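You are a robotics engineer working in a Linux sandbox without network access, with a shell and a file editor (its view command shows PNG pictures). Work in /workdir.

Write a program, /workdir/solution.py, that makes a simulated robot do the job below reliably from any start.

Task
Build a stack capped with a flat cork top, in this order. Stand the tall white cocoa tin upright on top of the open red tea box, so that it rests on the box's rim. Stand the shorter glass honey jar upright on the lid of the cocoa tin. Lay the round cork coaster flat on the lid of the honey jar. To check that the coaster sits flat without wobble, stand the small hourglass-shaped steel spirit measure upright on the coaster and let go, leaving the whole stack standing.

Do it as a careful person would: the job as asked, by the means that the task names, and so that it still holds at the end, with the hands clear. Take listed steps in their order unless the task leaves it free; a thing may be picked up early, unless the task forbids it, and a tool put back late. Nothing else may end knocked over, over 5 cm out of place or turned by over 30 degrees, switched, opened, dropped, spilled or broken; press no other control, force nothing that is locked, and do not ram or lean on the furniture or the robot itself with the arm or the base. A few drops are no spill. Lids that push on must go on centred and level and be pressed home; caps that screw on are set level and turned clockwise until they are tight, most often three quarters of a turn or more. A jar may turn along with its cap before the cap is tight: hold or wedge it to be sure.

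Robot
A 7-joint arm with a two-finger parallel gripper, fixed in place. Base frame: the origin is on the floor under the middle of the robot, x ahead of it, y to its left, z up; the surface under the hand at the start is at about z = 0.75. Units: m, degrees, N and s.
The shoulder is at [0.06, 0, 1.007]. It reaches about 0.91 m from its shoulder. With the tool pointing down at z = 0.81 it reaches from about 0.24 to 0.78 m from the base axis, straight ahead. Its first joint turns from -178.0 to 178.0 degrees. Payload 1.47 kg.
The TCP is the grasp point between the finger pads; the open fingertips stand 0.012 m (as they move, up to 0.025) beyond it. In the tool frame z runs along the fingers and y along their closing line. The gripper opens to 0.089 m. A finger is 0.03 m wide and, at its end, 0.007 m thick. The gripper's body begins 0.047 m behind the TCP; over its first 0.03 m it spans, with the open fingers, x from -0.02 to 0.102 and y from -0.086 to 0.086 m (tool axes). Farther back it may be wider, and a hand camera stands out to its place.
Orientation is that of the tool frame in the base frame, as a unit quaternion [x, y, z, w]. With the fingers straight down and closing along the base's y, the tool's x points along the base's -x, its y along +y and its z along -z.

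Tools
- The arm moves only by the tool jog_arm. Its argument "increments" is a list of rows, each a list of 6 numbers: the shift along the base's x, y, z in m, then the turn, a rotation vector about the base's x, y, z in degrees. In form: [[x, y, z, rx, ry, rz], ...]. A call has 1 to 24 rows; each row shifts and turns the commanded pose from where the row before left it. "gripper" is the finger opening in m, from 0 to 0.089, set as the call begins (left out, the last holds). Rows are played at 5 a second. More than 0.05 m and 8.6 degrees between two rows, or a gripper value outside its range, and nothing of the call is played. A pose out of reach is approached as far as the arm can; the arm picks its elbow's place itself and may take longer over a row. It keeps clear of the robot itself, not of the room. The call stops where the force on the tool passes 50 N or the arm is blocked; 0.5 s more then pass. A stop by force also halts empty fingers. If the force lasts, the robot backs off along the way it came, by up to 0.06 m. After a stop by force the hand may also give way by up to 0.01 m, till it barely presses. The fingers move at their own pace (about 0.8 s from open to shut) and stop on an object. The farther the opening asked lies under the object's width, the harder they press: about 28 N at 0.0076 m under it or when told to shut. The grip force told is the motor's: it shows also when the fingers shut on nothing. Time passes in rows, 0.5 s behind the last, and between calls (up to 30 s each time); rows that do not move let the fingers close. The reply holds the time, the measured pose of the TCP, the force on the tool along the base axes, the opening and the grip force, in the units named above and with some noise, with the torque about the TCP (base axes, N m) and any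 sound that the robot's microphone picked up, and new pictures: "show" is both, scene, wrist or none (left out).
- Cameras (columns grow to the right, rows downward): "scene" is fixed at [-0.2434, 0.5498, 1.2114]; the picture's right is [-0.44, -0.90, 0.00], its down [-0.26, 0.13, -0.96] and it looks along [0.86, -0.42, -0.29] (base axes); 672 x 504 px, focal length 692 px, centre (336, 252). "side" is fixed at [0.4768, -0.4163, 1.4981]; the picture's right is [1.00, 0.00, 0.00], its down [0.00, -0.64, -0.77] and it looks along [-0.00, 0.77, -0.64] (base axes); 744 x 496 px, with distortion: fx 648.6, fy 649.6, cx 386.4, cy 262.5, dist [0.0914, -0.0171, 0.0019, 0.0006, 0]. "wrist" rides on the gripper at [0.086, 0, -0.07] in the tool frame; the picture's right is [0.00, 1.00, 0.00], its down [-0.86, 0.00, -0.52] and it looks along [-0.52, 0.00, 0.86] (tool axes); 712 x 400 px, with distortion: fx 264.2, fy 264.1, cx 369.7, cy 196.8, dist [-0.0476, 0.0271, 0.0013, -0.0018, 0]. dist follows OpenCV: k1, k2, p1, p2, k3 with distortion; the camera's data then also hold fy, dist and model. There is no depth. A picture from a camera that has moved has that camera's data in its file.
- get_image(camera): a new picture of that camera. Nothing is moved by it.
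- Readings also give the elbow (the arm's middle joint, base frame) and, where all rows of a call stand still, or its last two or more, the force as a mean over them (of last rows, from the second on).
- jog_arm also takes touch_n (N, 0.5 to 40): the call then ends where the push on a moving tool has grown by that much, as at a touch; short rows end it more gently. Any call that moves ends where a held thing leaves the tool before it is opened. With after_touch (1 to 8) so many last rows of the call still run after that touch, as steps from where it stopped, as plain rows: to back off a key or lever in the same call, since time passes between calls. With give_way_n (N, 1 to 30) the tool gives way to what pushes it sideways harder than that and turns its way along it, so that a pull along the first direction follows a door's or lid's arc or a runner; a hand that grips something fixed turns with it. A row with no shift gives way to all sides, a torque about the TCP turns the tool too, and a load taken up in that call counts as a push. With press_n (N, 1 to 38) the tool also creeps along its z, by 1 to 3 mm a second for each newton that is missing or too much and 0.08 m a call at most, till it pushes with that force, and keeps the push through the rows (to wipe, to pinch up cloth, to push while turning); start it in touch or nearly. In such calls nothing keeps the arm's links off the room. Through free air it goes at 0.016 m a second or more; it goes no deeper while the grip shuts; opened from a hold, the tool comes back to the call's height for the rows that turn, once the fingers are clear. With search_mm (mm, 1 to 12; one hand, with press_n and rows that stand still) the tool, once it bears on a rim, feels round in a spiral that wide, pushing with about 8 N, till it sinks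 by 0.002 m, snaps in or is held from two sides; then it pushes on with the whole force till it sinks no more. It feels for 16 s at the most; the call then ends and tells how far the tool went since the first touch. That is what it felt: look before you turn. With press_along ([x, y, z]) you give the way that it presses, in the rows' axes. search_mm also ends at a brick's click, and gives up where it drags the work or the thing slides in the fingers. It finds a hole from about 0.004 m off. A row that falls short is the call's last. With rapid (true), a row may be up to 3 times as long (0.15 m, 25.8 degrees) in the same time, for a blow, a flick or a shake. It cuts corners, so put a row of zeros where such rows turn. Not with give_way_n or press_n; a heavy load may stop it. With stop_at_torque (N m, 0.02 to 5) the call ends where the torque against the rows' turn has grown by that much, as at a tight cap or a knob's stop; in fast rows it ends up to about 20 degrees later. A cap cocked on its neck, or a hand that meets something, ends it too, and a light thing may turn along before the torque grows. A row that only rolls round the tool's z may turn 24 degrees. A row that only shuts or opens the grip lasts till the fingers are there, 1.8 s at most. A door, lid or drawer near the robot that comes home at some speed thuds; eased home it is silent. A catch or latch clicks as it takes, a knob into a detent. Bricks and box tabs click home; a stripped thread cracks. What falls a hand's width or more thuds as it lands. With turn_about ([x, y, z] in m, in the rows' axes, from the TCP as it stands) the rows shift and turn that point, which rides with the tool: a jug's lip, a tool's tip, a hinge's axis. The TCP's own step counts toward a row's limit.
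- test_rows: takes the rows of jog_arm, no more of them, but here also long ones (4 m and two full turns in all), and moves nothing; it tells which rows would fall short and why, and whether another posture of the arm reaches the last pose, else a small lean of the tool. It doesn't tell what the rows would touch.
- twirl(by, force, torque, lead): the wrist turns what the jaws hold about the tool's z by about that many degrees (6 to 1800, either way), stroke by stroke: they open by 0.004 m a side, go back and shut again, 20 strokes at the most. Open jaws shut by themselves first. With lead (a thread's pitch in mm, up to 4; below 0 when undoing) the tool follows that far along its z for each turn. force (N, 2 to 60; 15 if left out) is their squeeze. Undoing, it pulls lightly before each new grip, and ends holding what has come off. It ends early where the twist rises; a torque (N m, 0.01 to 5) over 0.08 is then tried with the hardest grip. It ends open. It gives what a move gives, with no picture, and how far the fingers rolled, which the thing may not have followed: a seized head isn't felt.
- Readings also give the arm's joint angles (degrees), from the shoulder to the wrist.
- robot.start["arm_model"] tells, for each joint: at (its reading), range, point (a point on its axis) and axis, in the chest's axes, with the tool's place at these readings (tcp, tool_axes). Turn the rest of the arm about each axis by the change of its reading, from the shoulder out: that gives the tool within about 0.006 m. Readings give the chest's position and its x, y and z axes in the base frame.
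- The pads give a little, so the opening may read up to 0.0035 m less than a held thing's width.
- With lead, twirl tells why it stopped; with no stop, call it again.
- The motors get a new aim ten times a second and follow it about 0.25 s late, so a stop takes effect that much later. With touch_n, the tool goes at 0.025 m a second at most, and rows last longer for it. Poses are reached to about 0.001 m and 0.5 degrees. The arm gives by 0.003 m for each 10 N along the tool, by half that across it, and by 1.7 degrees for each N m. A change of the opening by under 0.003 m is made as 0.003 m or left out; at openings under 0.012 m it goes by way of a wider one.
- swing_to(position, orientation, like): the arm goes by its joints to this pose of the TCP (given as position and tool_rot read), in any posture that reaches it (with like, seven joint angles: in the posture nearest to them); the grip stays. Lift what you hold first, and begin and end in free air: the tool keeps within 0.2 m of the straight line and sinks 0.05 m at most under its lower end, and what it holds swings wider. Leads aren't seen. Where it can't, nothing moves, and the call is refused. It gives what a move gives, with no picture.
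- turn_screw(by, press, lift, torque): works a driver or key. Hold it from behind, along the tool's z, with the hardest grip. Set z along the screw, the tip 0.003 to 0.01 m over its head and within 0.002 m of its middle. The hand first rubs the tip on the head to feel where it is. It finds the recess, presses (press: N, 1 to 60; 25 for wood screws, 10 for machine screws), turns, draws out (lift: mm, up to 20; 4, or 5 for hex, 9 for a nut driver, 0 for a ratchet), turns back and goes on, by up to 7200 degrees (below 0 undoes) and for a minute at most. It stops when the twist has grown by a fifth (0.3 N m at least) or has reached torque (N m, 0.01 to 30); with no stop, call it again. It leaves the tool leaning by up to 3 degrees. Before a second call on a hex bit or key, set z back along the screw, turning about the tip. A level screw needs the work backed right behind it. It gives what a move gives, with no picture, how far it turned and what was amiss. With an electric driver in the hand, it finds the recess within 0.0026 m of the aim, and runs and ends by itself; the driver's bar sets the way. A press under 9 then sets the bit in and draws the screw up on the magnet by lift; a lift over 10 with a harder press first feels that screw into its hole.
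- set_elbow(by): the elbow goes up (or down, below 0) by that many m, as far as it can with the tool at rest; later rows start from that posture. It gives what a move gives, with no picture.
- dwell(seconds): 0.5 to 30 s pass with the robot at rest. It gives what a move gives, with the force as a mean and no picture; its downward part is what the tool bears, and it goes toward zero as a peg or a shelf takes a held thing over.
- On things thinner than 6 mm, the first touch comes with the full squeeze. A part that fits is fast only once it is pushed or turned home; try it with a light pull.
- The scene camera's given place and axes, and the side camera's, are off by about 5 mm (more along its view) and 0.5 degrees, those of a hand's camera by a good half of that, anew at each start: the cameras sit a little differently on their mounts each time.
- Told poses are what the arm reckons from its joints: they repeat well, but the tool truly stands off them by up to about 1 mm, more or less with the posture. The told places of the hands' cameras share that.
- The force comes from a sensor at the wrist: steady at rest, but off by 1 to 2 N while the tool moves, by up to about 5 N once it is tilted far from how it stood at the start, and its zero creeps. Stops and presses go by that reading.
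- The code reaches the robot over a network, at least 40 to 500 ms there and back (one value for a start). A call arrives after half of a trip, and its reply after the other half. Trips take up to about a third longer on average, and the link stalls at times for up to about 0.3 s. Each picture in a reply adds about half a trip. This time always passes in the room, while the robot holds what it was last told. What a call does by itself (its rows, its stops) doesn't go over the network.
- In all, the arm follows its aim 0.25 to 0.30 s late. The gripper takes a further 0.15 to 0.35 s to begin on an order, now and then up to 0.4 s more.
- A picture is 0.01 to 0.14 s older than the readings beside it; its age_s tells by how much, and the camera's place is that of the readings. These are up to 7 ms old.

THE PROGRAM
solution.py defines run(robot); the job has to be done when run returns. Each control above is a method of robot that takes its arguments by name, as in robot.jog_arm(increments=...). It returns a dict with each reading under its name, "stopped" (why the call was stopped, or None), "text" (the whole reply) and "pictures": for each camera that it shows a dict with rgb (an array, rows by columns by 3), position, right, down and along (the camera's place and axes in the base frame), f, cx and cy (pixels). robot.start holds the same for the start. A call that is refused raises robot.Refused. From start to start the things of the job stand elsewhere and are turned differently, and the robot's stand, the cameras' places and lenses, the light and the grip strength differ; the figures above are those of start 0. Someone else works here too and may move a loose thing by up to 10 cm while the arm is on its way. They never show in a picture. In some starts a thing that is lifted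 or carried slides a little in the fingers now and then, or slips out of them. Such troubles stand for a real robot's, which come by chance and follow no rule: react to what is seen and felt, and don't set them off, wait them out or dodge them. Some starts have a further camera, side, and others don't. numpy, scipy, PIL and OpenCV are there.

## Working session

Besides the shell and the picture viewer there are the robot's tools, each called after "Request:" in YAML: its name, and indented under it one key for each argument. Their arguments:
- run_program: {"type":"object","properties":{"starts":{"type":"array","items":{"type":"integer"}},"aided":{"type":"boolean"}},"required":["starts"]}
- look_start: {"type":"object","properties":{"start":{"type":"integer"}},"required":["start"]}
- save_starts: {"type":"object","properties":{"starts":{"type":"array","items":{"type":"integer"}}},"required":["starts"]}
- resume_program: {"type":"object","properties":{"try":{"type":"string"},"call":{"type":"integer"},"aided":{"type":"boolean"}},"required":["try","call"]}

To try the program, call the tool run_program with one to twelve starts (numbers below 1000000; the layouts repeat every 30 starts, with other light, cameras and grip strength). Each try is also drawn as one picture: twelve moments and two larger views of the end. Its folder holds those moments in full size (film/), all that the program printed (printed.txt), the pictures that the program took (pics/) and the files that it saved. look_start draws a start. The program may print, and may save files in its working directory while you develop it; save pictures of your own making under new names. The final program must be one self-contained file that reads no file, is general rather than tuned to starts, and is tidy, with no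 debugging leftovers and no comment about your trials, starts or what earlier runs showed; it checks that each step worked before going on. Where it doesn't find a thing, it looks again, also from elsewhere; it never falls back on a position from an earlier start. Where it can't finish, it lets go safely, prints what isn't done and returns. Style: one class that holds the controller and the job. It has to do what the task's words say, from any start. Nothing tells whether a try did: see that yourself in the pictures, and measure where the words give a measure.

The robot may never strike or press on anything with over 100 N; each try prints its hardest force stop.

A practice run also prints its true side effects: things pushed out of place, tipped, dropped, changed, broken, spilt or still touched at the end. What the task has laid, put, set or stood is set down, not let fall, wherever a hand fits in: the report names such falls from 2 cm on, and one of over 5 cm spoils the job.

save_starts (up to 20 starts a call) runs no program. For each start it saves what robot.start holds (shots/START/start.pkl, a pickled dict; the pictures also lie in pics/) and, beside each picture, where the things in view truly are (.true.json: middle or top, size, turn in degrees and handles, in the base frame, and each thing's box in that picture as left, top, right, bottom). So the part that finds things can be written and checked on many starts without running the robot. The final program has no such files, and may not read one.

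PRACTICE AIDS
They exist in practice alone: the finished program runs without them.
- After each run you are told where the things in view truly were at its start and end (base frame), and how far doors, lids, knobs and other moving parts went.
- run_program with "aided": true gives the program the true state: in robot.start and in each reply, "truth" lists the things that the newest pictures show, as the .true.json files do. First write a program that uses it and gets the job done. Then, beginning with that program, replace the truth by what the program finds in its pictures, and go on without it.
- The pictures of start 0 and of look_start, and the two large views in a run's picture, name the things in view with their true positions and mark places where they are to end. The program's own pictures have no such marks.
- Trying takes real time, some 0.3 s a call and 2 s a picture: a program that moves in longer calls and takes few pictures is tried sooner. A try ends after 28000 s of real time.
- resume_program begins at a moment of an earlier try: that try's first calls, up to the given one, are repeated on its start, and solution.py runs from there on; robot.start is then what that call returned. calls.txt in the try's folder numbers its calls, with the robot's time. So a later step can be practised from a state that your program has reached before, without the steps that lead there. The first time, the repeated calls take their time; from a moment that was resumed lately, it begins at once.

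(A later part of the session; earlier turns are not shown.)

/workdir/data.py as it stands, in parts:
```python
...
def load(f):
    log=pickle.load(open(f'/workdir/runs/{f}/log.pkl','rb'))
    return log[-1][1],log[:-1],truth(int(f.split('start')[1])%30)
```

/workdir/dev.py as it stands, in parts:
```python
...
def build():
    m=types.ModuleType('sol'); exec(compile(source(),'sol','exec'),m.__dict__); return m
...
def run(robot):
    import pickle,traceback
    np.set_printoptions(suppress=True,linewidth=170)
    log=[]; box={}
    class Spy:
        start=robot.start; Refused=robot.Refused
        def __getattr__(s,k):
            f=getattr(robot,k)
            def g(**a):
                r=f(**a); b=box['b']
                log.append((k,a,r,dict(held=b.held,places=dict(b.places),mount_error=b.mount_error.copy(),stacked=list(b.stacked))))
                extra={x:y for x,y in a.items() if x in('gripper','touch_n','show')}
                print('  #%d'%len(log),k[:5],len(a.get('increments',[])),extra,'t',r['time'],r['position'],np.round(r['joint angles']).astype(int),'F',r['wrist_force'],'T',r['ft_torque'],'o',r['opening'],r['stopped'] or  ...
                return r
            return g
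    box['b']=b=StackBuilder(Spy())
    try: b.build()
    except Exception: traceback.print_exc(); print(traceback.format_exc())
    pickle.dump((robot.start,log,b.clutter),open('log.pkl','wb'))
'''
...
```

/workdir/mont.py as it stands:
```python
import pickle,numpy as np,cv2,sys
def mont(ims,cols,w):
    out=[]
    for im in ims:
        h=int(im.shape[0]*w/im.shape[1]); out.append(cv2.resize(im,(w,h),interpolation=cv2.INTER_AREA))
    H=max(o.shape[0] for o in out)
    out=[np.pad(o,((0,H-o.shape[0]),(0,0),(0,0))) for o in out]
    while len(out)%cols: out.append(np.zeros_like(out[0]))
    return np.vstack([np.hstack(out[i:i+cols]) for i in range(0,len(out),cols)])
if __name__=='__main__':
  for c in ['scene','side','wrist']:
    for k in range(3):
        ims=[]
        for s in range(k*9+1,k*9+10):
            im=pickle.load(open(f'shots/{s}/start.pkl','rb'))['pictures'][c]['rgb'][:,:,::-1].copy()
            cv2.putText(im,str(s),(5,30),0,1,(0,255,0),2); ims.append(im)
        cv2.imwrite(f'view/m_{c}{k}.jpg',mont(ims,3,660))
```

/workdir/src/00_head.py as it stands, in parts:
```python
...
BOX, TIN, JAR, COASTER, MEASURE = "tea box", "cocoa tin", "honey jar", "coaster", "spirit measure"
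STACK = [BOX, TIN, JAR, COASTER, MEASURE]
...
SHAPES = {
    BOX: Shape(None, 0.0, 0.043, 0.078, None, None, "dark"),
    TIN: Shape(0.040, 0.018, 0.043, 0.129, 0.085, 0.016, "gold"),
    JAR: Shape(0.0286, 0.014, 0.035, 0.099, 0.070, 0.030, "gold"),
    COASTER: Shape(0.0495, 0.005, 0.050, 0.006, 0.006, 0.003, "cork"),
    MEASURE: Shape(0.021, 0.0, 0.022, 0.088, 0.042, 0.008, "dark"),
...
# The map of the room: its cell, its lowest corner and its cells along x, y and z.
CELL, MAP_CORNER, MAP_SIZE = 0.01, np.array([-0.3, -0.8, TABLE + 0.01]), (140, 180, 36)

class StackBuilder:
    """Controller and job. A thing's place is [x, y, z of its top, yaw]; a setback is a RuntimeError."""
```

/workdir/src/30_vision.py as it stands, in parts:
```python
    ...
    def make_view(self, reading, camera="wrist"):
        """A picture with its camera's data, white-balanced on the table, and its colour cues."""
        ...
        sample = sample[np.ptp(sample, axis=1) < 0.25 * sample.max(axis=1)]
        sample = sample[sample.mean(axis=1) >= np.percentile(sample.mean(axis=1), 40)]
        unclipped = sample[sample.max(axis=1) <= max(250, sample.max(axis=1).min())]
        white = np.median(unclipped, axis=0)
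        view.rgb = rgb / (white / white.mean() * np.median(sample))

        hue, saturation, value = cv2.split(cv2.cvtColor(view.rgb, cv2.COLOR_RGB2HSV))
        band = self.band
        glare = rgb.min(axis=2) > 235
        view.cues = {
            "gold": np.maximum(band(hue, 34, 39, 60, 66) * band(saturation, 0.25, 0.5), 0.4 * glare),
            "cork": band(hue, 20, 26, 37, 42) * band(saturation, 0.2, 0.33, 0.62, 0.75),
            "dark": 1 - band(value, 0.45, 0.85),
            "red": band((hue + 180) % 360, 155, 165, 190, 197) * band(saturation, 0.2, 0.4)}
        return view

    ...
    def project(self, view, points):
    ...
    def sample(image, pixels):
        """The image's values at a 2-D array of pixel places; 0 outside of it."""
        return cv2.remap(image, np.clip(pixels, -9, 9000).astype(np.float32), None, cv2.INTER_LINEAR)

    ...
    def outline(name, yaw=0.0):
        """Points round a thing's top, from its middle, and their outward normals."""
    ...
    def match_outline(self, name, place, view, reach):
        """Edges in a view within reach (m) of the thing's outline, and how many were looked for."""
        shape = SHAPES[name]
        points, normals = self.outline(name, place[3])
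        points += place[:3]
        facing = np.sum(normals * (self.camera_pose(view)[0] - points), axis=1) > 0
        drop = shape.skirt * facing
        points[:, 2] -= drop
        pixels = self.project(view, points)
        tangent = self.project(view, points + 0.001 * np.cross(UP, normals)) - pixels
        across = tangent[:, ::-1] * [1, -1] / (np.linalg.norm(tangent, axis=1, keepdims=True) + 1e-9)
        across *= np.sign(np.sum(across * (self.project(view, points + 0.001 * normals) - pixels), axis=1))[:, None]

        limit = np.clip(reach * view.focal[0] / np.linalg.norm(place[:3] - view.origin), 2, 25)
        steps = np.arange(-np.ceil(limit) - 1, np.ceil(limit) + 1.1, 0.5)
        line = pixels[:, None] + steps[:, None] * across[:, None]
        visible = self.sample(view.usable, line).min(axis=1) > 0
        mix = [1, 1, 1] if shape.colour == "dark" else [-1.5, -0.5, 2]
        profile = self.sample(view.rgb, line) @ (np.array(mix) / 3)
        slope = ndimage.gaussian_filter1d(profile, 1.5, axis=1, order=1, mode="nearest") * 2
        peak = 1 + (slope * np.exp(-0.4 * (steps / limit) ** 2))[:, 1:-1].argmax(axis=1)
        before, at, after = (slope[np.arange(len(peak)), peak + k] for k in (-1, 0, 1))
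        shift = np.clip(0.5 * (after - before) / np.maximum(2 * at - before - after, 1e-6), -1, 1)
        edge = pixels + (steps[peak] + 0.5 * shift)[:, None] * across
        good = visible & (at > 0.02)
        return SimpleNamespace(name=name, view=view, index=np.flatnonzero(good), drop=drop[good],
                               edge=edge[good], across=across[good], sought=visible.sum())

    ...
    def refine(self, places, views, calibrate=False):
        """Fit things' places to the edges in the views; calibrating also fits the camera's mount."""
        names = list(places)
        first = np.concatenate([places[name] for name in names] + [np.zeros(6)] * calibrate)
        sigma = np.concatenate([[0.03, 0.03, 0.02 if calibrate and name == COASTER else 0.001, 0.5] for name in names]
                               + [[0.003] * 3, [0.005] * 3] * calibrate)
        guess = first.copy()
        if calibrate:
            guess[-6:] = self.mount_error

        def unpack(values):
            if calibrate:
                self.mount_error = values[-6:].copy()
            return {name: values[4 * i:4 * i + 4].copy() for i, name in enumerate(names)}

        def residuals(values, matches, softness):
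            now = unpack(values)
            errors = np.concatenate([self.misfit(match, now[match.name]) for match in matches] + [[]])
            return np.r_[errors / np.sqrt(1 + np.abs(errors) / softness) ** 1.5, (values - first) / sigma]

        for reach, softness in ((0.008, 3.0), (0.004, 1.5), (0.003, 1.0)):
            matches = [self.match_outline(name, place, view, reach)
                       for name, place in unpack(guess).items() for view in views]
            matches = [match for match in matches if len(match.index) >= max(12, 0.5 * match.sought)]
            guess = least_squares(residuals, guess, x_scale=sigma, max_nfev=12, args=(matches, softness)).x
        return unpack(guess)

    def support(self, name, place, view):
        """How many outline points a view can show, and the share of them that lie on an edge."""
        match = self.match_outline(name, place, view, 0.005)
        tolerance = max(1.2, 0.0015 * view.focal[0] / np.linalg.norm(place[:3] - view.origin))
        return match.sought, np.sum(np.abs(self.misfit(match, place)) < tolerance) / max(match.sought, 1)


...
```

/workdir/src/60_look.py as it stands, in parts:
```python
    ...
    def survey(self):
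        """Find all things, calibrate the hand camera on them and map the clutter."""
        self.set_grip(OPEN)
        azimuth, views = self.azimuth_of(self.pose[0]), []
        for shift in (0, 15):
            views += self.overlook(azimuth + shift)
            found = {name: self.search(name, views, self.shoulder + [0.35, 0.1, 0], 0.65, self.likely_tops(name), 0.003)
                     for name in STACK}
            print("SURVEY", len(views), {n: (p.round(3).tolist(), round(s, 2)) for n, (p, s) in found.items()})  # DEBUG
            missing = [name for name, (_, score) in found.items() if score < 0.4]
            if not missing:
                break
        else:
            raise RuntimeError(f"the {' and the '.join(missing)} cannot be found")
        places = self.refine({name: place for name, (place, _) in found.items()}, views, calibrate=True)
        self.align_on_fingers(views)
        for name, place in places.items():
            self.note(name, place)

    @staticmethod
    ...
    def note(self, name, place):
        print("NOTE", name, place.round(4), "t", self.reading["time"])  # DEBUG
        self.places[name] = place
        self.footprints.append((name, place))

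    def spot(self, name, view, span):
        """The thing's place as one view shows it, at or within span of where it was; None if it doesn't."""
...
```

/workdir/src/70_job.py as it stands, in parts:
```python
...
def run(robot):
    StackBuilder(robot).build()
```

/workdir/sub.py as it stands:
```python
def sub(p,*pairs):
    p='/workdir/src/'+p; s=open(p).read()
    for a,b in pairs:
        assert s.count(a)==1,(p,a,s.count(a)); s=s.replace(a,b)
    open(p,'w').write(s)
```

View /workdir/runs/010_start2/film.png

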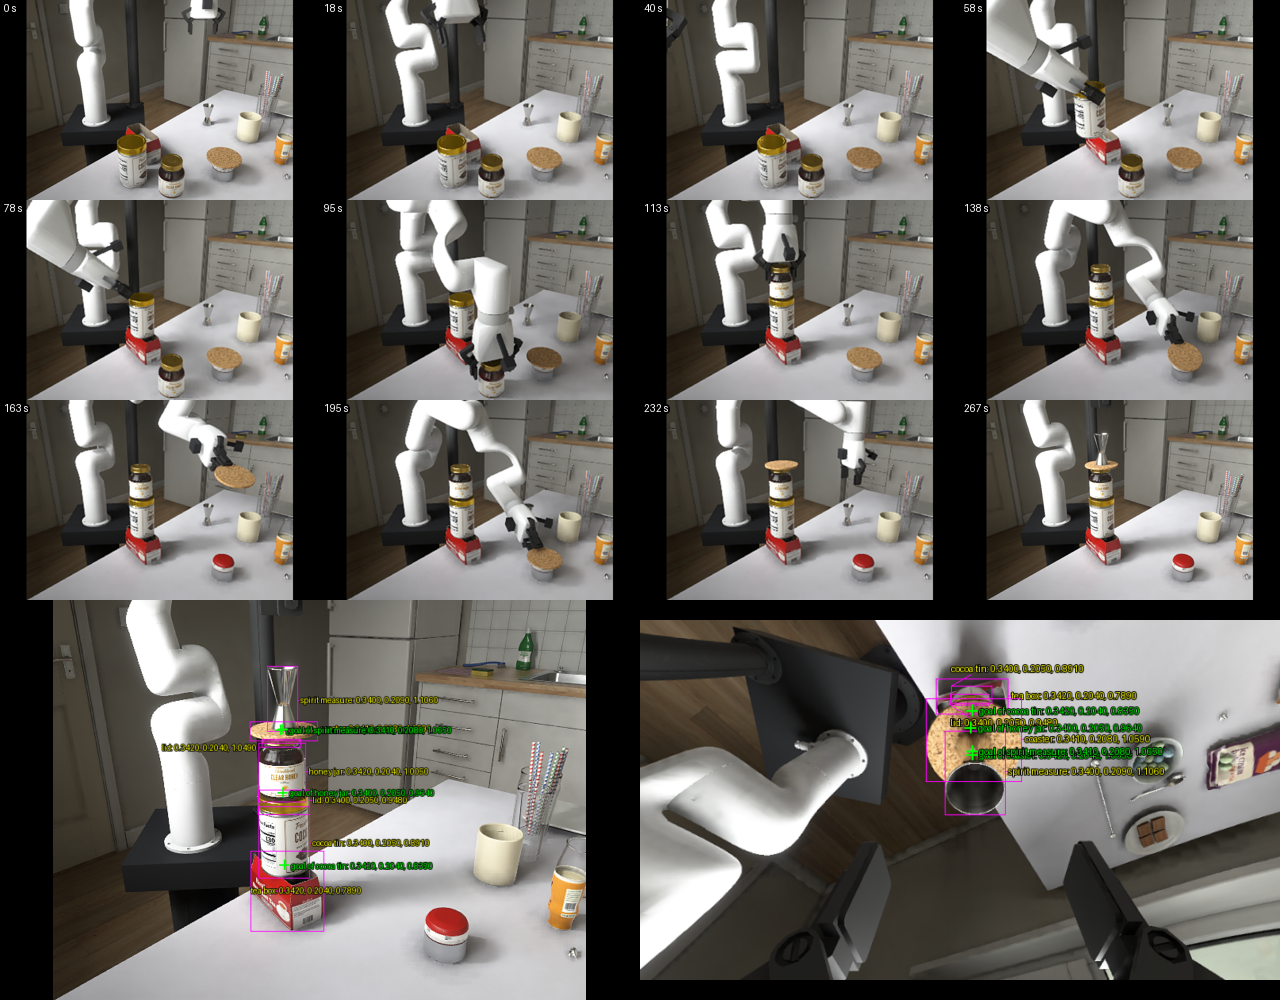

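```bash
cd /workdir && grep -v -e NOTE runs/010_start2/printed.txt | sed 's/stopped in row \([0-9]*\).*/STOP \1/' | awk '/PLAN coaster/{f=1} /PLAN spirit/{f=0} f|| !/^  #/' | cut -c1-170
```

```text
TRAVEL 0 0.0 0.066 [ 88. -23.   0. 119.   0.  58.   0.]
TRAVEL 21 0.1 0.026 [85.  2.  3. 98. -0. 44.  0.]
TRAVEL 0 0.0 0.008 [ 58. -23.   0. 119.   0.  58.   0.]
TRAVEL 0 0.2 0.01 [ 74.   3. -17.  98.   1.  44.  -1.]
TRAVEL 48 0.54 0.008 [ 35. -23.  -6. 119.  -3.  58.   3.]
TRAVEL 0 0.0 0.005 [28.  2. -0. 98. -0. 44.  0.]
TRAVEL 0 0.0 0.005 [  3. -23.  -4. 119.  -2.  58.   2.]
TRAVEL 0 0.0 0.092 [ 1.  2. -3. 98.  0. 44. -0.]
SURVEY 8 {'tea box': ([0.344, 0.208, 0.828, 0.524], 0.58), 'cocoa tin': ([0.476, 0.175, 0.879, 0.0], 0.89), 'honey jar': ([0.527, 0.283, 0.849, 0.0], 0.82), 'coaster': ([
FINGERS [np.float64(0.044599999999999945), np.float64(0.046399999999999934)] [-0.00090325  0.00148477 -0.00081178 -0.00129947  0.00444308  0.00220571]
PLAN cocoa tin cost 3.29 3.11 120 50 0 [   1.   22.    2.  115.   44.   77. -141.]
TRAVEL 0 0.0 0.063 [  -4.   18.   -1.  103.   39.   93. -135.]
SPOT cocoa tin [ 0.7 -0.5  0.5 -1.1] 64 0.97
SPOT cocoa tin [ 0.2 -0.1  0.3  0.3] 64 0.89
SPOT tea box [0. 0. 0. 0.] 0 0.0
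SEARCH tea box [0.211 0.224 0.829 2.705] 0.13
SPOT tea box [-0.3  0.2  0.2 -1.2] 64 0.77
TOUCH -0.002 [-0.1, 0.1, -2.5]
SPOT cocoa tin [   1.    -1.7    0.  -145.9] 64 0.98
PLAN honey jar cost 1.34 1.34 15 0 0 [ 30.  25.   1. 110.  -0.  45.  16.]
TRAVEL 32 0.18 0.03 [ 30.  15.   1. 102.  -0.  63.  16.]
SPOT honey jar [-0.8  0.2  0.5  0.7] 64 0.94
SPOT honey jar [-0.5 -0.1  0.1 26.3] 64 0.94
SPOT cocoa tin [-1.1  2.3  0.  28.1] 24 0.83
TOUCH -0.0014 [-0.2, -0.1, -3.4]
SPOT honey jar [ 1.5 -0.  -0.  51.6] 64 0.91
PLAN coaster cost 2.50 2.33 10 71 -90 [  68.   27.   -1.  128. -113.   58.   66.]
  #61 jog_a 4 {'gripper': 0.03} t 121.4 [0.3404, 0.2049, 1.1169] [ 32 -24   3 116   1  89  20] F [0.0, 0.0, -0.3] T [0.0, 0.0, -0.01] o 0.0304  
TRAVEL 62 0.38 0.032 [ 69.   2.   1. 135. -99.  56.  44.]
  #62 swing 0 {} t 123.1 [0.4041, 0.3038, 1.2483] [ 50 -26   7 116 -46  62  26] F [-0.5, -0.3, -0.5] T [0.01, -0.1, 0.04] o 0.0304  
  #63 swing 0 {} t 124.4 [0.4239, 0.3661, 1.1164] [ 58 -12   6 126 -72  58  35] F [-0.3, -0.4, -0.7] T [0.0, -0.1, 0.05] o 0.0304  
  #64 swing 0 {} t 125.9 [0.384, 0.421, 0.9707] [ 59   2  11 135 -99  56  44] F [-0.3, -0.1, -0.4] T [0.0, -0.06, 0.0] o 0.0304  
  #65 jog_a 1 {'show': 'wrist'} t 126.7 [0.3841, 0.421, 0.9711] [ 59   2  11 135 -99  56  44] F [-0.4, -0.2, -0.4] T [0.0, -0.05, 0.02] o 0.0304  
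SPOT coaster [-2.  -0.3 -0.  79.2] 64 1.0
  #66 jog_a 7 {} t 128.8 [0.3825, 0.4217, 0.8313] [  60   23   12  133 -110   65   64] F [-0.3, -0.1, -0.3] T [0.0, -0.05, 0.01] o 0.0304  
  #67 jog_a 1 {'show': 'wrist'} t 129.6 [0.3825, 0.4216, 0.8317] [  60   23   12  133 -110   65   64] F [-0.4, -0.2, -0.3] T [0.0, -0.05, 0.02] o 0.0304  
SPOT coaster [  -0.7    0.1   -0.  -108.7] 55 0.84
  #68 jog_a 2 {} t 130.8 [0.3824, 0.4206, 0.8308] [  60   23   12  133 -111   65   65] F [-0.4, -0.2, -0.4] T [0.01, -0.04, 0.03] o 0.0304  
  #69 jog_a 10 {'touch_n': 3} t 133.3 [0.419, 0.4281, 0.8183] [  57   28   10  129 -115   63   65] F [-0.4, -0.2, -0.5] T [0.0, -0.08, 0.01] o 0.0304  
  #70 jog_a 8 {'gripper': 0.014} t 135.5 [0.4246, 0.4285, 0.8437] [  56   24   10  129 -114   61   62] F [-0.5, -0.1, -0.6] T [0.01, -0.08, 0.0] o 0.0144  
  #71 jog_a 4 {'gripper': 0.0} t 137.7 [0.4245, 0.4285, 0.8437] [  56   24   10  129 -114   61   62] F [-0.4, -0.2, -0.5] T [0.01, -0.06, 0.01] o 0.0061  
  #72 jog_a 1 {'show': 'wrist'} t 138.4 [0.4245, 0.4285, 0.8437] [  56   24   10  129 -114   61   62] F [-0.2, -0.1, -0.4] T [0.0, -0.04, 0.01] o 0.0061  
  #73 jog_a 21 {} t 143.4 [0.4242, 0.4283, 1.1698] [  55   -8   12  126 -106   60   33] F [-0.4, -0.2, -0.7] T [0.0, -0.08, 0.02] o 0.0061  
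  #74 jog_a 13 {} t 146.7 [0.3023, 0.2511, 1.1695] [ 60   2  25 115 -66 130  36] F [-0.4, -0.2, -0.6] T [-0.06, -0.11, 0.11] o 0.0061  
  #75 jog_a 1 {'show': 'wrist'} t 147.5 [0.3023, 0.2513, 1.1696] [ 60   2  25 115 -66 130  36] F [-0.5, -0.2, -0.5] T [-0.05, -0.09, 0.12] o 0.0061  
SPOT honey jar [  -4.1    5.8    0.1 -225.5] 64 0.53
SEARCH honey jar [0.338 0.207 1.057 0.   ] 0.53
SPOT honey jar [  -4.2    6.2    0.1 -292.7] 64 0.5
  #76 jog_a 5 {} t 149.2 [0.302, 0.2911, 1.2293] [ 62   7  26 101 -74 136  26] F [-0.6, -0.4, -0.8] T [-0.08, -0.13, 0.15] o 0.0061  
  #77 jog_a 1 {'show': 'wrist'} t 150.0 [0.3023, 0.2908, 1.2291] [ 62   7  26 101 -74 136  26] F [-0.7, -0.4, -0.8] T [-0.07, -0.12, 0.16] o 0.0061  
SPOT honey jar [  -3.5    5.4    0.  -189. ] 64 0.5
SEARCH honey jar [0.34  0.219 1.057 0.   ] 0.45
SPOT honey jar [  -1.4   10.1    1.1 -468.4] 64 0.34
  #78 jog_a 5 {} t 151.7 [0.3027, 0.3316, 1.1698] [ 67  18  22  96 -72 136  34] F [-0.3, -0.6, -0.5] T [-0.04, -0.1, 0.13] o 0.0061  
  #79 jog_a 1 {'show': 'wrist'} t 152.5 [0.3025, 0.3313, 1.1699] [ 67  18  22  96 -72 136  34] F [-0.3, -0.3, -0.7] T [-0.07, -0.11, 0.12] o 0.0061  
SPOT honey jar [  -2.5    4.3    0.  -364. ] 64 0.45
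SEARCH honey jar [0.34  0.227 1.057 0.   ] 0.47
SPOT honey jar [  -2.5   21.4    0.1 -757.3] 64 0.36
  #80 jog_a 5 {} t 154.3 [0.2221, 0.2914, 1.1695] [ 72  10  26 104 -61 142  41] F [-0.5, -0.4, -0.9] T [-0.09, -0.12, 0.12] o 0.0061  
  #81 jog_a 1 {'show': 'wrist'} t 155.0 [0.2223, 0.2916, 1.1694] [ 72  10  26 104 -61 142  41] F [-0.5, -0.2, -0.8] T [-0.07, -0.12, 0.11] o 0.0061  
SPOT honey jar [  -3.2    4.6   -0.2 -354.2] 64 0.34
SEARCH honey jar [0.332 0.221 1.057 0.   ] 0.5
SPOT honey jar [  -5.3    7.9    0.1 -480.2] 64 0.53
Setback: the honey jar is not where it was.
  #82 jog_a 13 {} t 158.3 [0.4248, 0.4281, 1.17] [ 56 -10   8 120 -80  49  11] F [-0.4, -0.2, -0.5] T [0.0, -0.04, 0.01] o 0.0061  
  #83 jog_a 22 {'touch_n': 3} t 163.3 [0.425, 0.4287, 1.0819] [ 54  -5   9 126 -90  49  26] F [-0.4, 0.0, -0.4] T [-0.01, -0.03, -0.02] o 0.0061  
  #84 jog_a 21 {'touch_n': 3} t 168.1 [0.4245, 0.4282, 0.9974] [  54    2   10  130 -100   52   40] F [-0.4, -0.3, -0.4] T [0.01, -0.03, 0.03] o 0.0061  
  #85 jog_a 21 {'touch_n': 3} t 172.9 [0.4247, 0.4286, 0.9136] [  54   13   11  131 -109   56   53] F [-0.3, 0.1, -0.4] T [-0.01, -0.03, -0.02] o 0.0061  
  #86 jog_a 21 {'touch_n': 3} t 177.7 [0.4249, 0.4286, 0.8384] [  58   25    8  129 -114   61   64] F [-0.3, -0.2, -0.5] T [0.0, -0.04, 0.01] o 0.0061 STOP 21
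  #87 jog_a 4 {'gripper': 0.018} t 179.6 [0.4248, 0.4287, 0.8382] [  58   25    8  129 -114   61   63] F [-0.4, -0.2, -0.3] T [0.0, -0.05, 0.01] o 0.0179  
  #88 jog_a 6 {} t 181.4 [0.3724, 0.4196, 0.8555] [  62   18   11  135 -108   64   62] F [-0.3, -0.1, -0.5] T [0.01, -0.07, -0.01] o 0.0179  
  #89 jog_a 7 {} t 183.4 [0.3737, 0.4194, 0.9758] [ 59   0  12 136 -97  57  44] F [-0.3, -0.1, -0.5] T [0.0, -0.08, -0.01] o 0.0179  
PLAN coaster cost 2.29 2.09 10 71 -90 [  57.   27.   10.  129. -115.   63.   65.]
  #90 jog_a 4 {'gripper': 0.03} t 186.5 [0.3733, 0.4196, 0.9755] [ 59   0  12 136 -97  57  44] F [-0.5, 0.0, -0.5] T [-0.01, -0.09, -0.03] o 0.03  
TRAVEL 0 0.0 0.072 [ 58.   1.  13. 135. -98.  56.  44.]
  #91 swing 0 {} t 187.3 [0.3821, 0.4214, 0.9714] [ 59   2  12 135 -98  56  44] F [-0.3, 0.0, -0.2] T [-0.01, -0.03, -0.01] o 0.03  
  #92 jog_a 1 {'show': 'wrist'} t 188.1 [0.3819, 0.421, 0.9714] [ 59   1  12 135 -98  56  44] F [-0.4, -0.2, -0.4] T [0.0, -0.05, 0.0] o 0.03  
SPOT coaster [  4.5   0.1  -0.  -47.2] 64 1.0
  #93 jog_a 8 {} t 190.5 [0.3862, 0.4212, 0.8314] [  60   24   12  133 -111   65   65] F [-0.5, 0.1, -0.4] T [0.0, -0.07, -0.03] o 0.03  
  #94 jog_a 1 {'show': 'wrist'} t 191.3 [0.3861, 0.4211, 0.8316] [  59   23   12  133 -111   65   65] F [-0.4, 0.0, -0.4] T [0.0, -0.06, -0.02] o 0.03  
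SPOT coaster [ 0.  -0.6  0.2 18.8] 55 0.91
  #95 jog_a 2 {} t 192.5 [0.3863, 0.4211, 0.8303] [  59   23   12  133 -112   65   65] F [-0.4, 0.0, -0.3] T [0.0, -0.05, -0.02] o 0.03  
  #96 jog_a 10 {'touch_n': 3} t 195.0 [0.4234, 0.4269, 0.8187] [  56   27   10  129 -116   62   65] F [-0.5, -0.1, -0.4] T [0.0, -0.06, -0.01] o 0.03  
  #97 jog_a 8 {'gripper': 0.014} t 197.2 [0.4289, 0.4275, 0.8446] [  56   24   10  129 -115   60   62] F [-0.3, -0.2, -0.6] T [0.01, -0.07, 0.01] o 0.0141  
  #98 jog_a 4 {'gripper': 0.0} t 199.2 [0.4291, 0.4287, 0.8445] [  56   24   10  129 -114   60   62] F [-0.2, -0.1, -0.5] T [0.0, -0.06, 0.0] o 0.0061  
  #99 jog_a 1 {'show': 'wrist'} t 200.0 [0.4291, 0.4287, 0.8445] [  56   24   10  129 -114   60   62] F [-0.3, -0.3, -0.5] T [0.01, -0.06, 0.02] o 0.0061  
  #100 jog_a 21 {} t 204.8 [0.4288, 0.4283, 1.1702] [  54   -8   12  126 -107   59   33] F [-0.5, -0.1, -0.8] T [0.0, -0.07, -0.01] o 0.0061  
  #101 jog_a 13 {} t 208.1 [0.3027, 0.251, 1.1701] [ 60   2  26 115 -67 130  36] F [-0.5, -0.2, -0.7] T [-0.07, -0.11, 0.12] o 0.0061  
  #102 jog_a 1 {'show': 'wrist'} t 208.8 [0.3028, 0.2513, 1.17] [ 60   2  26 115 -67 130  36] F [-0.4, -0.2, -0.7] T [-0.07, -0.11, 0.11] o 0.0061  
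SPOT honey jar [ -3.    4.9  -0.  322.5] 64 0.44
SEARCH honey jar [0.346 0.207 1.057 0.   ] 0.49
SPOT honey jar [  -3.6    6.     0.1 -674.2] 64 0.56
  #103 jog_a 2 {} t 210.1 [0.2992, 0.2571, 1.1702] [ 60   3  26 114 -66 130  36] F [-0.6, -0.3, -0.5] T [-0.04, -0.1, 0.12] o 0.0061  
  #104 jog_a 5 {} t 211.6 [0.2989, 0.2565, 1.0957] [ 60   8  26 119 -62 127  48] F [-0.4, 0.0, -0.8] T [-0.07, -0.12, 0.08] o 0.0061  
  #105 jog_a 14 {'touch_n': 3} t 215.0 [0.2995, 0.2571, 1.0733] [ 65  10  21 119 -60 125  50] F [-0.7, -0.4, -0.5] T [-0.06, -0.1, 0.17] o 0.0061  
  #106 jog_a 13 {'touch_n': 3} t 217.9 [0.2993, 0.2569, 1.0586] [ 65  12  21 120 -59 124  52] F [-0.4, 0.1, 0.0] T [-0.08, -0.12, 0.09] o 0.0061 STOP 12
TOUCH -0.0021 [-0.4, 0.1, 0.0]
  #107 jog_a 4 {'gripper': 0.018} t 219.9 [0.2993, 0.2569, 1.0586] [ 65  12  21 120 -59 124  52] F [-0.6, -0.1, -0.6] T [-0.08, -0.12, 0.11] o 0.0179  
  #108 jog_a 6 {} t 221.6 [0.2635, 0.2992, 1.0586] [ 69  19  23 110 -57 131  54] F [-0.4, 0.0, -0.6] T [-0.08, -0.13, 0.09] o 0.0179  
  #109 jog_a 7 {} t 223.6 [0.2639, 0.2991, 1.1782] [ 69  11  24 104 -66 138  36] F [-0.4, 0.2, -0.7] T [-0.08, -0.12, 0.08] o 0.0179  
  #110 jog_a 1 {'show': 'wrist'} t 224.4 [0.2639, 0.2991, 1.1779] [ 69  11  24 104 -66 138  36] F [-0.6, -0.2, -0.4] T [-0.06, -0.1, 0.12] o 0.0179  
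SPOT coaster [  0.8   1.8  -0.  170. ] 64 0.88
PLAN spirit measure cost 0.24 0.22 105 0 0 [ 71.  15.   8. 123.  -3.  43. -24.]
TRAVEL 0 0.0 0.052 [ 71.   5.   8. 113.  -1.  62. -26.]
SPOT spirit measure [-0.2 -0.3  0.2 -1.6] 64 1.0
SPOT spirit measure [ 0.4 -0.7  0.  -2.7] 64 1.0
SPOT coaster [ 1.9 -4.5 -0.   5.5] 44 0.84
TOUCH -0.0007 [-0.5, 0.2, 0.5]
SPOT spirit measure [  -0.2    1.4   -0.  -193.3] 64 1.0
```

```bash
cd /workdir && sed -i 's/(140, 180, 36)/(140, 180, 46)/' src/00_head.py && cat > ov.py <<'E'
# overlay: run call:name ...   (crop round the thing with the fitted outline and matched edges)
import sys,pickle,cv2,numpy as np,dev,types
from mont import mont
m=dev.build(); NM={'box':m.BOX,'tin':m.TIN,'jar':m.JAR,'coaster':m.COASTER,'measure':m.MEASURE}
def state(run,c):
    st,log,cl=pickle.load(open(f'runs/{run}/log.pkl','rb')); b=m.StackBuilder(types.SimpleNamespace(start=st))
    k,a,r,s=log[c-1]; b.held=s['held']; b.places=dict(s['places']); b.mount_error=s['mount_error']; b.stacked=s['stacked']; b.reading=r
    return b,r
def crop(b,v,r,name,place,Z=440):
    mt=b.match_outline(name,place,v,.005); c=b.project(v,place[:3]); rad=max(40,(.08 if name==m.BOX else m.SHAPES[name].body*1.7)*v.focal[0]/((place[:3]-v.origin)@v.axes[:,2]))
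    s=Z/2/rad; M=np.array([[s,0,Z/2-s*c[0]],[0,s,Z/2-s*c[1]]])
    im=r['pictures']['wrist']['rgb'][...,::-1].copy(); im[v.usable==0]//=2; im=cv2.warpAffine(im,M,(Z,Z),flags=cv2.INTER_CUBIC)
    T=lambda p:tuple(np.round(M@np.r_[p,1]).astype(int).tolist())
    for p in b.project(v,b.outline(name,place[3])[0]+place[:3]): cv2.circle(im,T(p),1,(255,0,0),-1)
    for p in b.project(v,b.outline(name,place[3])[0][mt.index]+place[:3]-mt.drop[:,None]*m.UP): cv2.circle(im,T(p),1,(0,0,255),-1)
    for p in mt.edge: cv2.circle(im,T(p),1,(0,255,0),-1)
    return im
if __name__=='__main__':
  ims=[]
  for a in sys.argv[1:]:
    if ':' not in a: run=a; continue
    c,n=a.split(':'); b,r=state(run,int(c)); v=b.make_view(r); im=crop(b,v,r,NM[n],b.places[NM[n]])
    cv2.putText(im,run[4:]+' '+a+' %d %.2f'%b.support(NM[n],b.places[NM[n]],v),(5,18),0,.55,(0,200,0),2); ims.append(im)
  cv2.imwrite('view/a.jpg',mont(ims,4,440))
E
grep -n "show" runs/010_start2/printed.txt | awk '{print $2}' | tr '\n' ' '; python3 ov.py 010_start2 75:jar 77:jar 79:jar 81:jar 60:jar 67:coaster 72:coaster 123:coaster
```

```text
#3 #6 #8 #10 #13 #15 #17 #19 #22 #24 #28 #31 #33 #40 #44 #46 #50 #53 #60 #65 #67 #72 #75 #77 #79 #81 #92 #94 #99 #102 #110 #114 #116 #120 #123 #130 
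```

View /workdir/view/a.jpg

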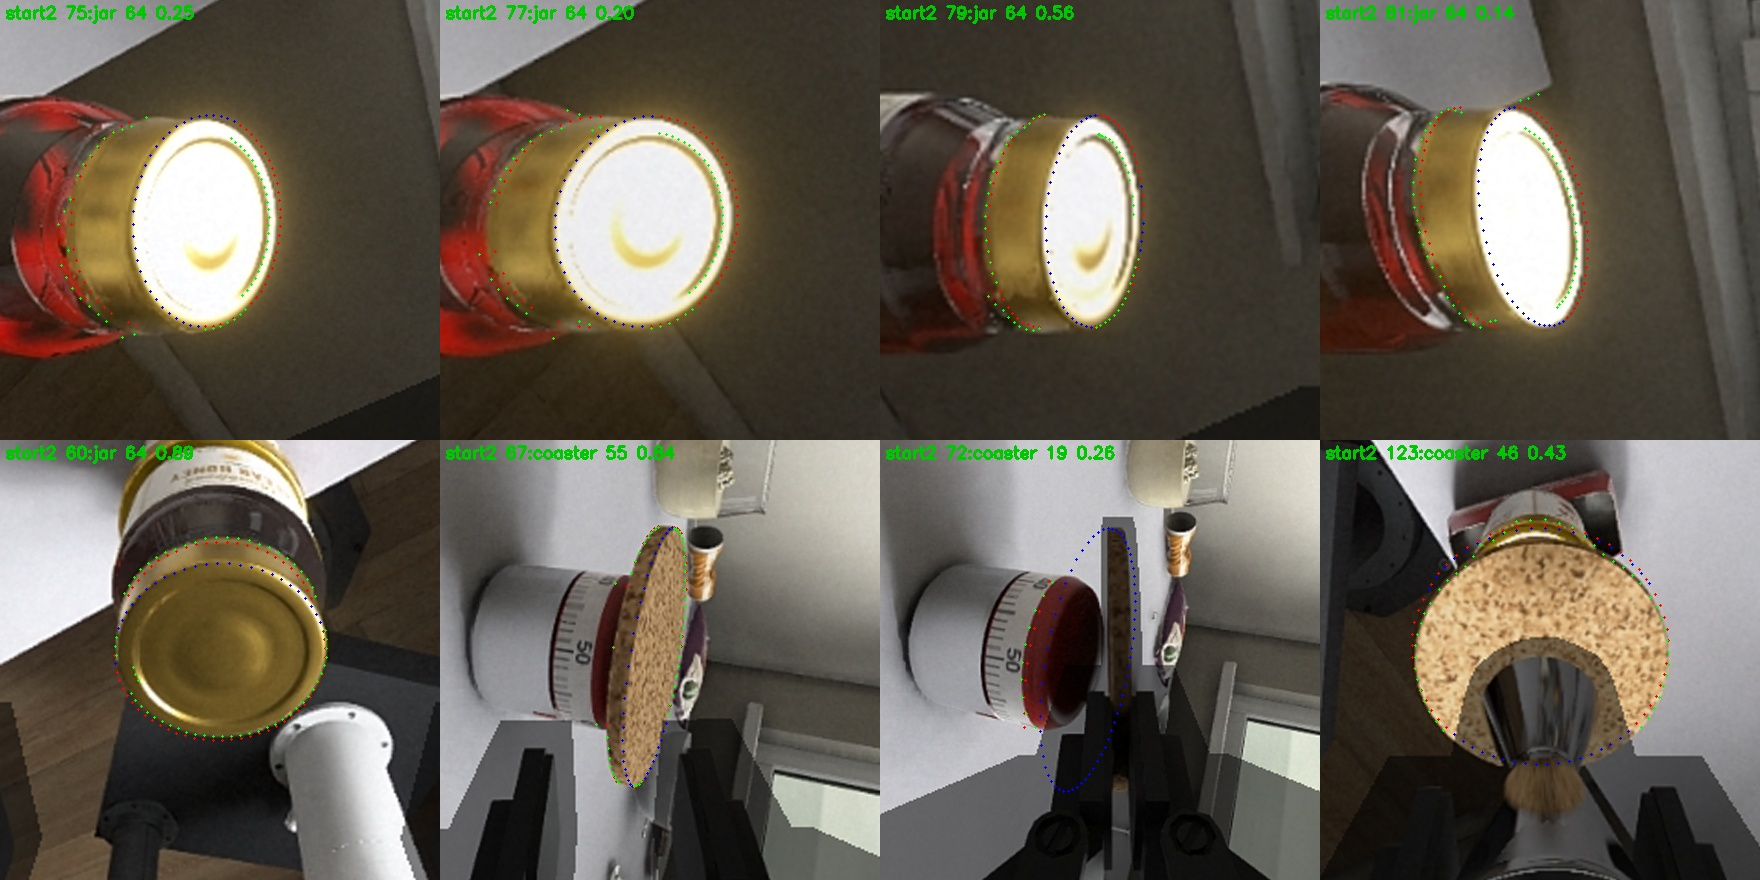

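```bash
cd /workdir && python3 - <<'E'
from sub import sub
sub('30_vision.py',("""        drop = shape.skirt * facing
""","""        glaring = self.sample(view.glare, self.project(view, points - 0.002 * normals)[None])[0] > 0.5
        glaring &= shape.colour == "gold"
        drop = shape.skirt * (facing & ~glaring)
"""),
("""        mix = [1, 1, 1] if shape.colour == "dark" else [-1.5, -0.5, 2]
        profile = self.sample(view.rgb, line) @ (np.array(mix) / 3)
""","""        mix = np.where(glaring[:, None], [0, 0, -2], [1, 1, 1] if shape.colour == "dark" else [-1.5, -0.5, 2])
        profile = np.einsum("nkc,nc->nk", self.sample(view.rgb, line), mix / 3)
"""),
("        glare = rgb.min(axis=2) > 235\n","        view.glare = (rgb.min(axis=2) > 225).astype(np.float32)\n"),
("0.4 * glare)","0.4 * view.glare)"),
("0.02 if calibrate and name == COASTER else 0.001","(0.02 if name == COASTER else 0.001) if calibrate else 0.0001"))
sub('60_look.py',("""        for name, place in places.items():
            self.note(name, place)
""","""        standing = [name for name in STACK if name != COASTER]
        table = np.median([places[name][2] - SHAPES[name].height for name in standing])
        for name, place in places.items():
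            if name in standing:
                place[2] = table + SHAPES[name].height
            self.note(name, place)
"""))
s=open('dev.py').read()
s=s.replace("""    try: b.build()
    except Exception: traceback.print_exc(); print(traceback.format_exc())
""","""    import contextlib
    with open('dbg.txt','w') as f, contextlib.redirect_stdout(f):
        try: b.build()
        except Exception: print('CRASH',traceback.format_exc())
    print(' '.join(l.strip()[:90] for l in open('dbg.txt') if l.startswith(('Setback','CRASH','Not done'))))
""")
open('dev.py','w').write(s)
E
python3 dev.py; python3 ov.py 010_start2 75:jar 77:jar 79:jar 81:jar; python3 - <<'E'
from ov import *
for c in (75,77,79,81,102):
    b,r=state('010_start2',c); b.places[m.JAR][2]=1.056; b.spot(m.JAR,b.make_view(r),.13)
E
```

```text
SPOT honey jar [-1.4  0.2  0.  -6.2] 64 0.83
SPOT honey jar [ -1.1   2.9  -0.  296. ] 64 0.36
SEARCH honey jar [0.34  0.217 1.056 0.   ] 0.48
SPOT honey jar [  -1.4    8.3    0.  -468.2] 64 0.52
SPOT honey jar [-0.9 -0.9 -0.  56.8] 64 0.8
SPOT honey jar [-7.000e-01 -1.000e-01  0.000e+00 -1.344e+02] 64 0.89
SPOT honey jar [ -1.1   0.4  -0.  -52.3] 64 0.78
```

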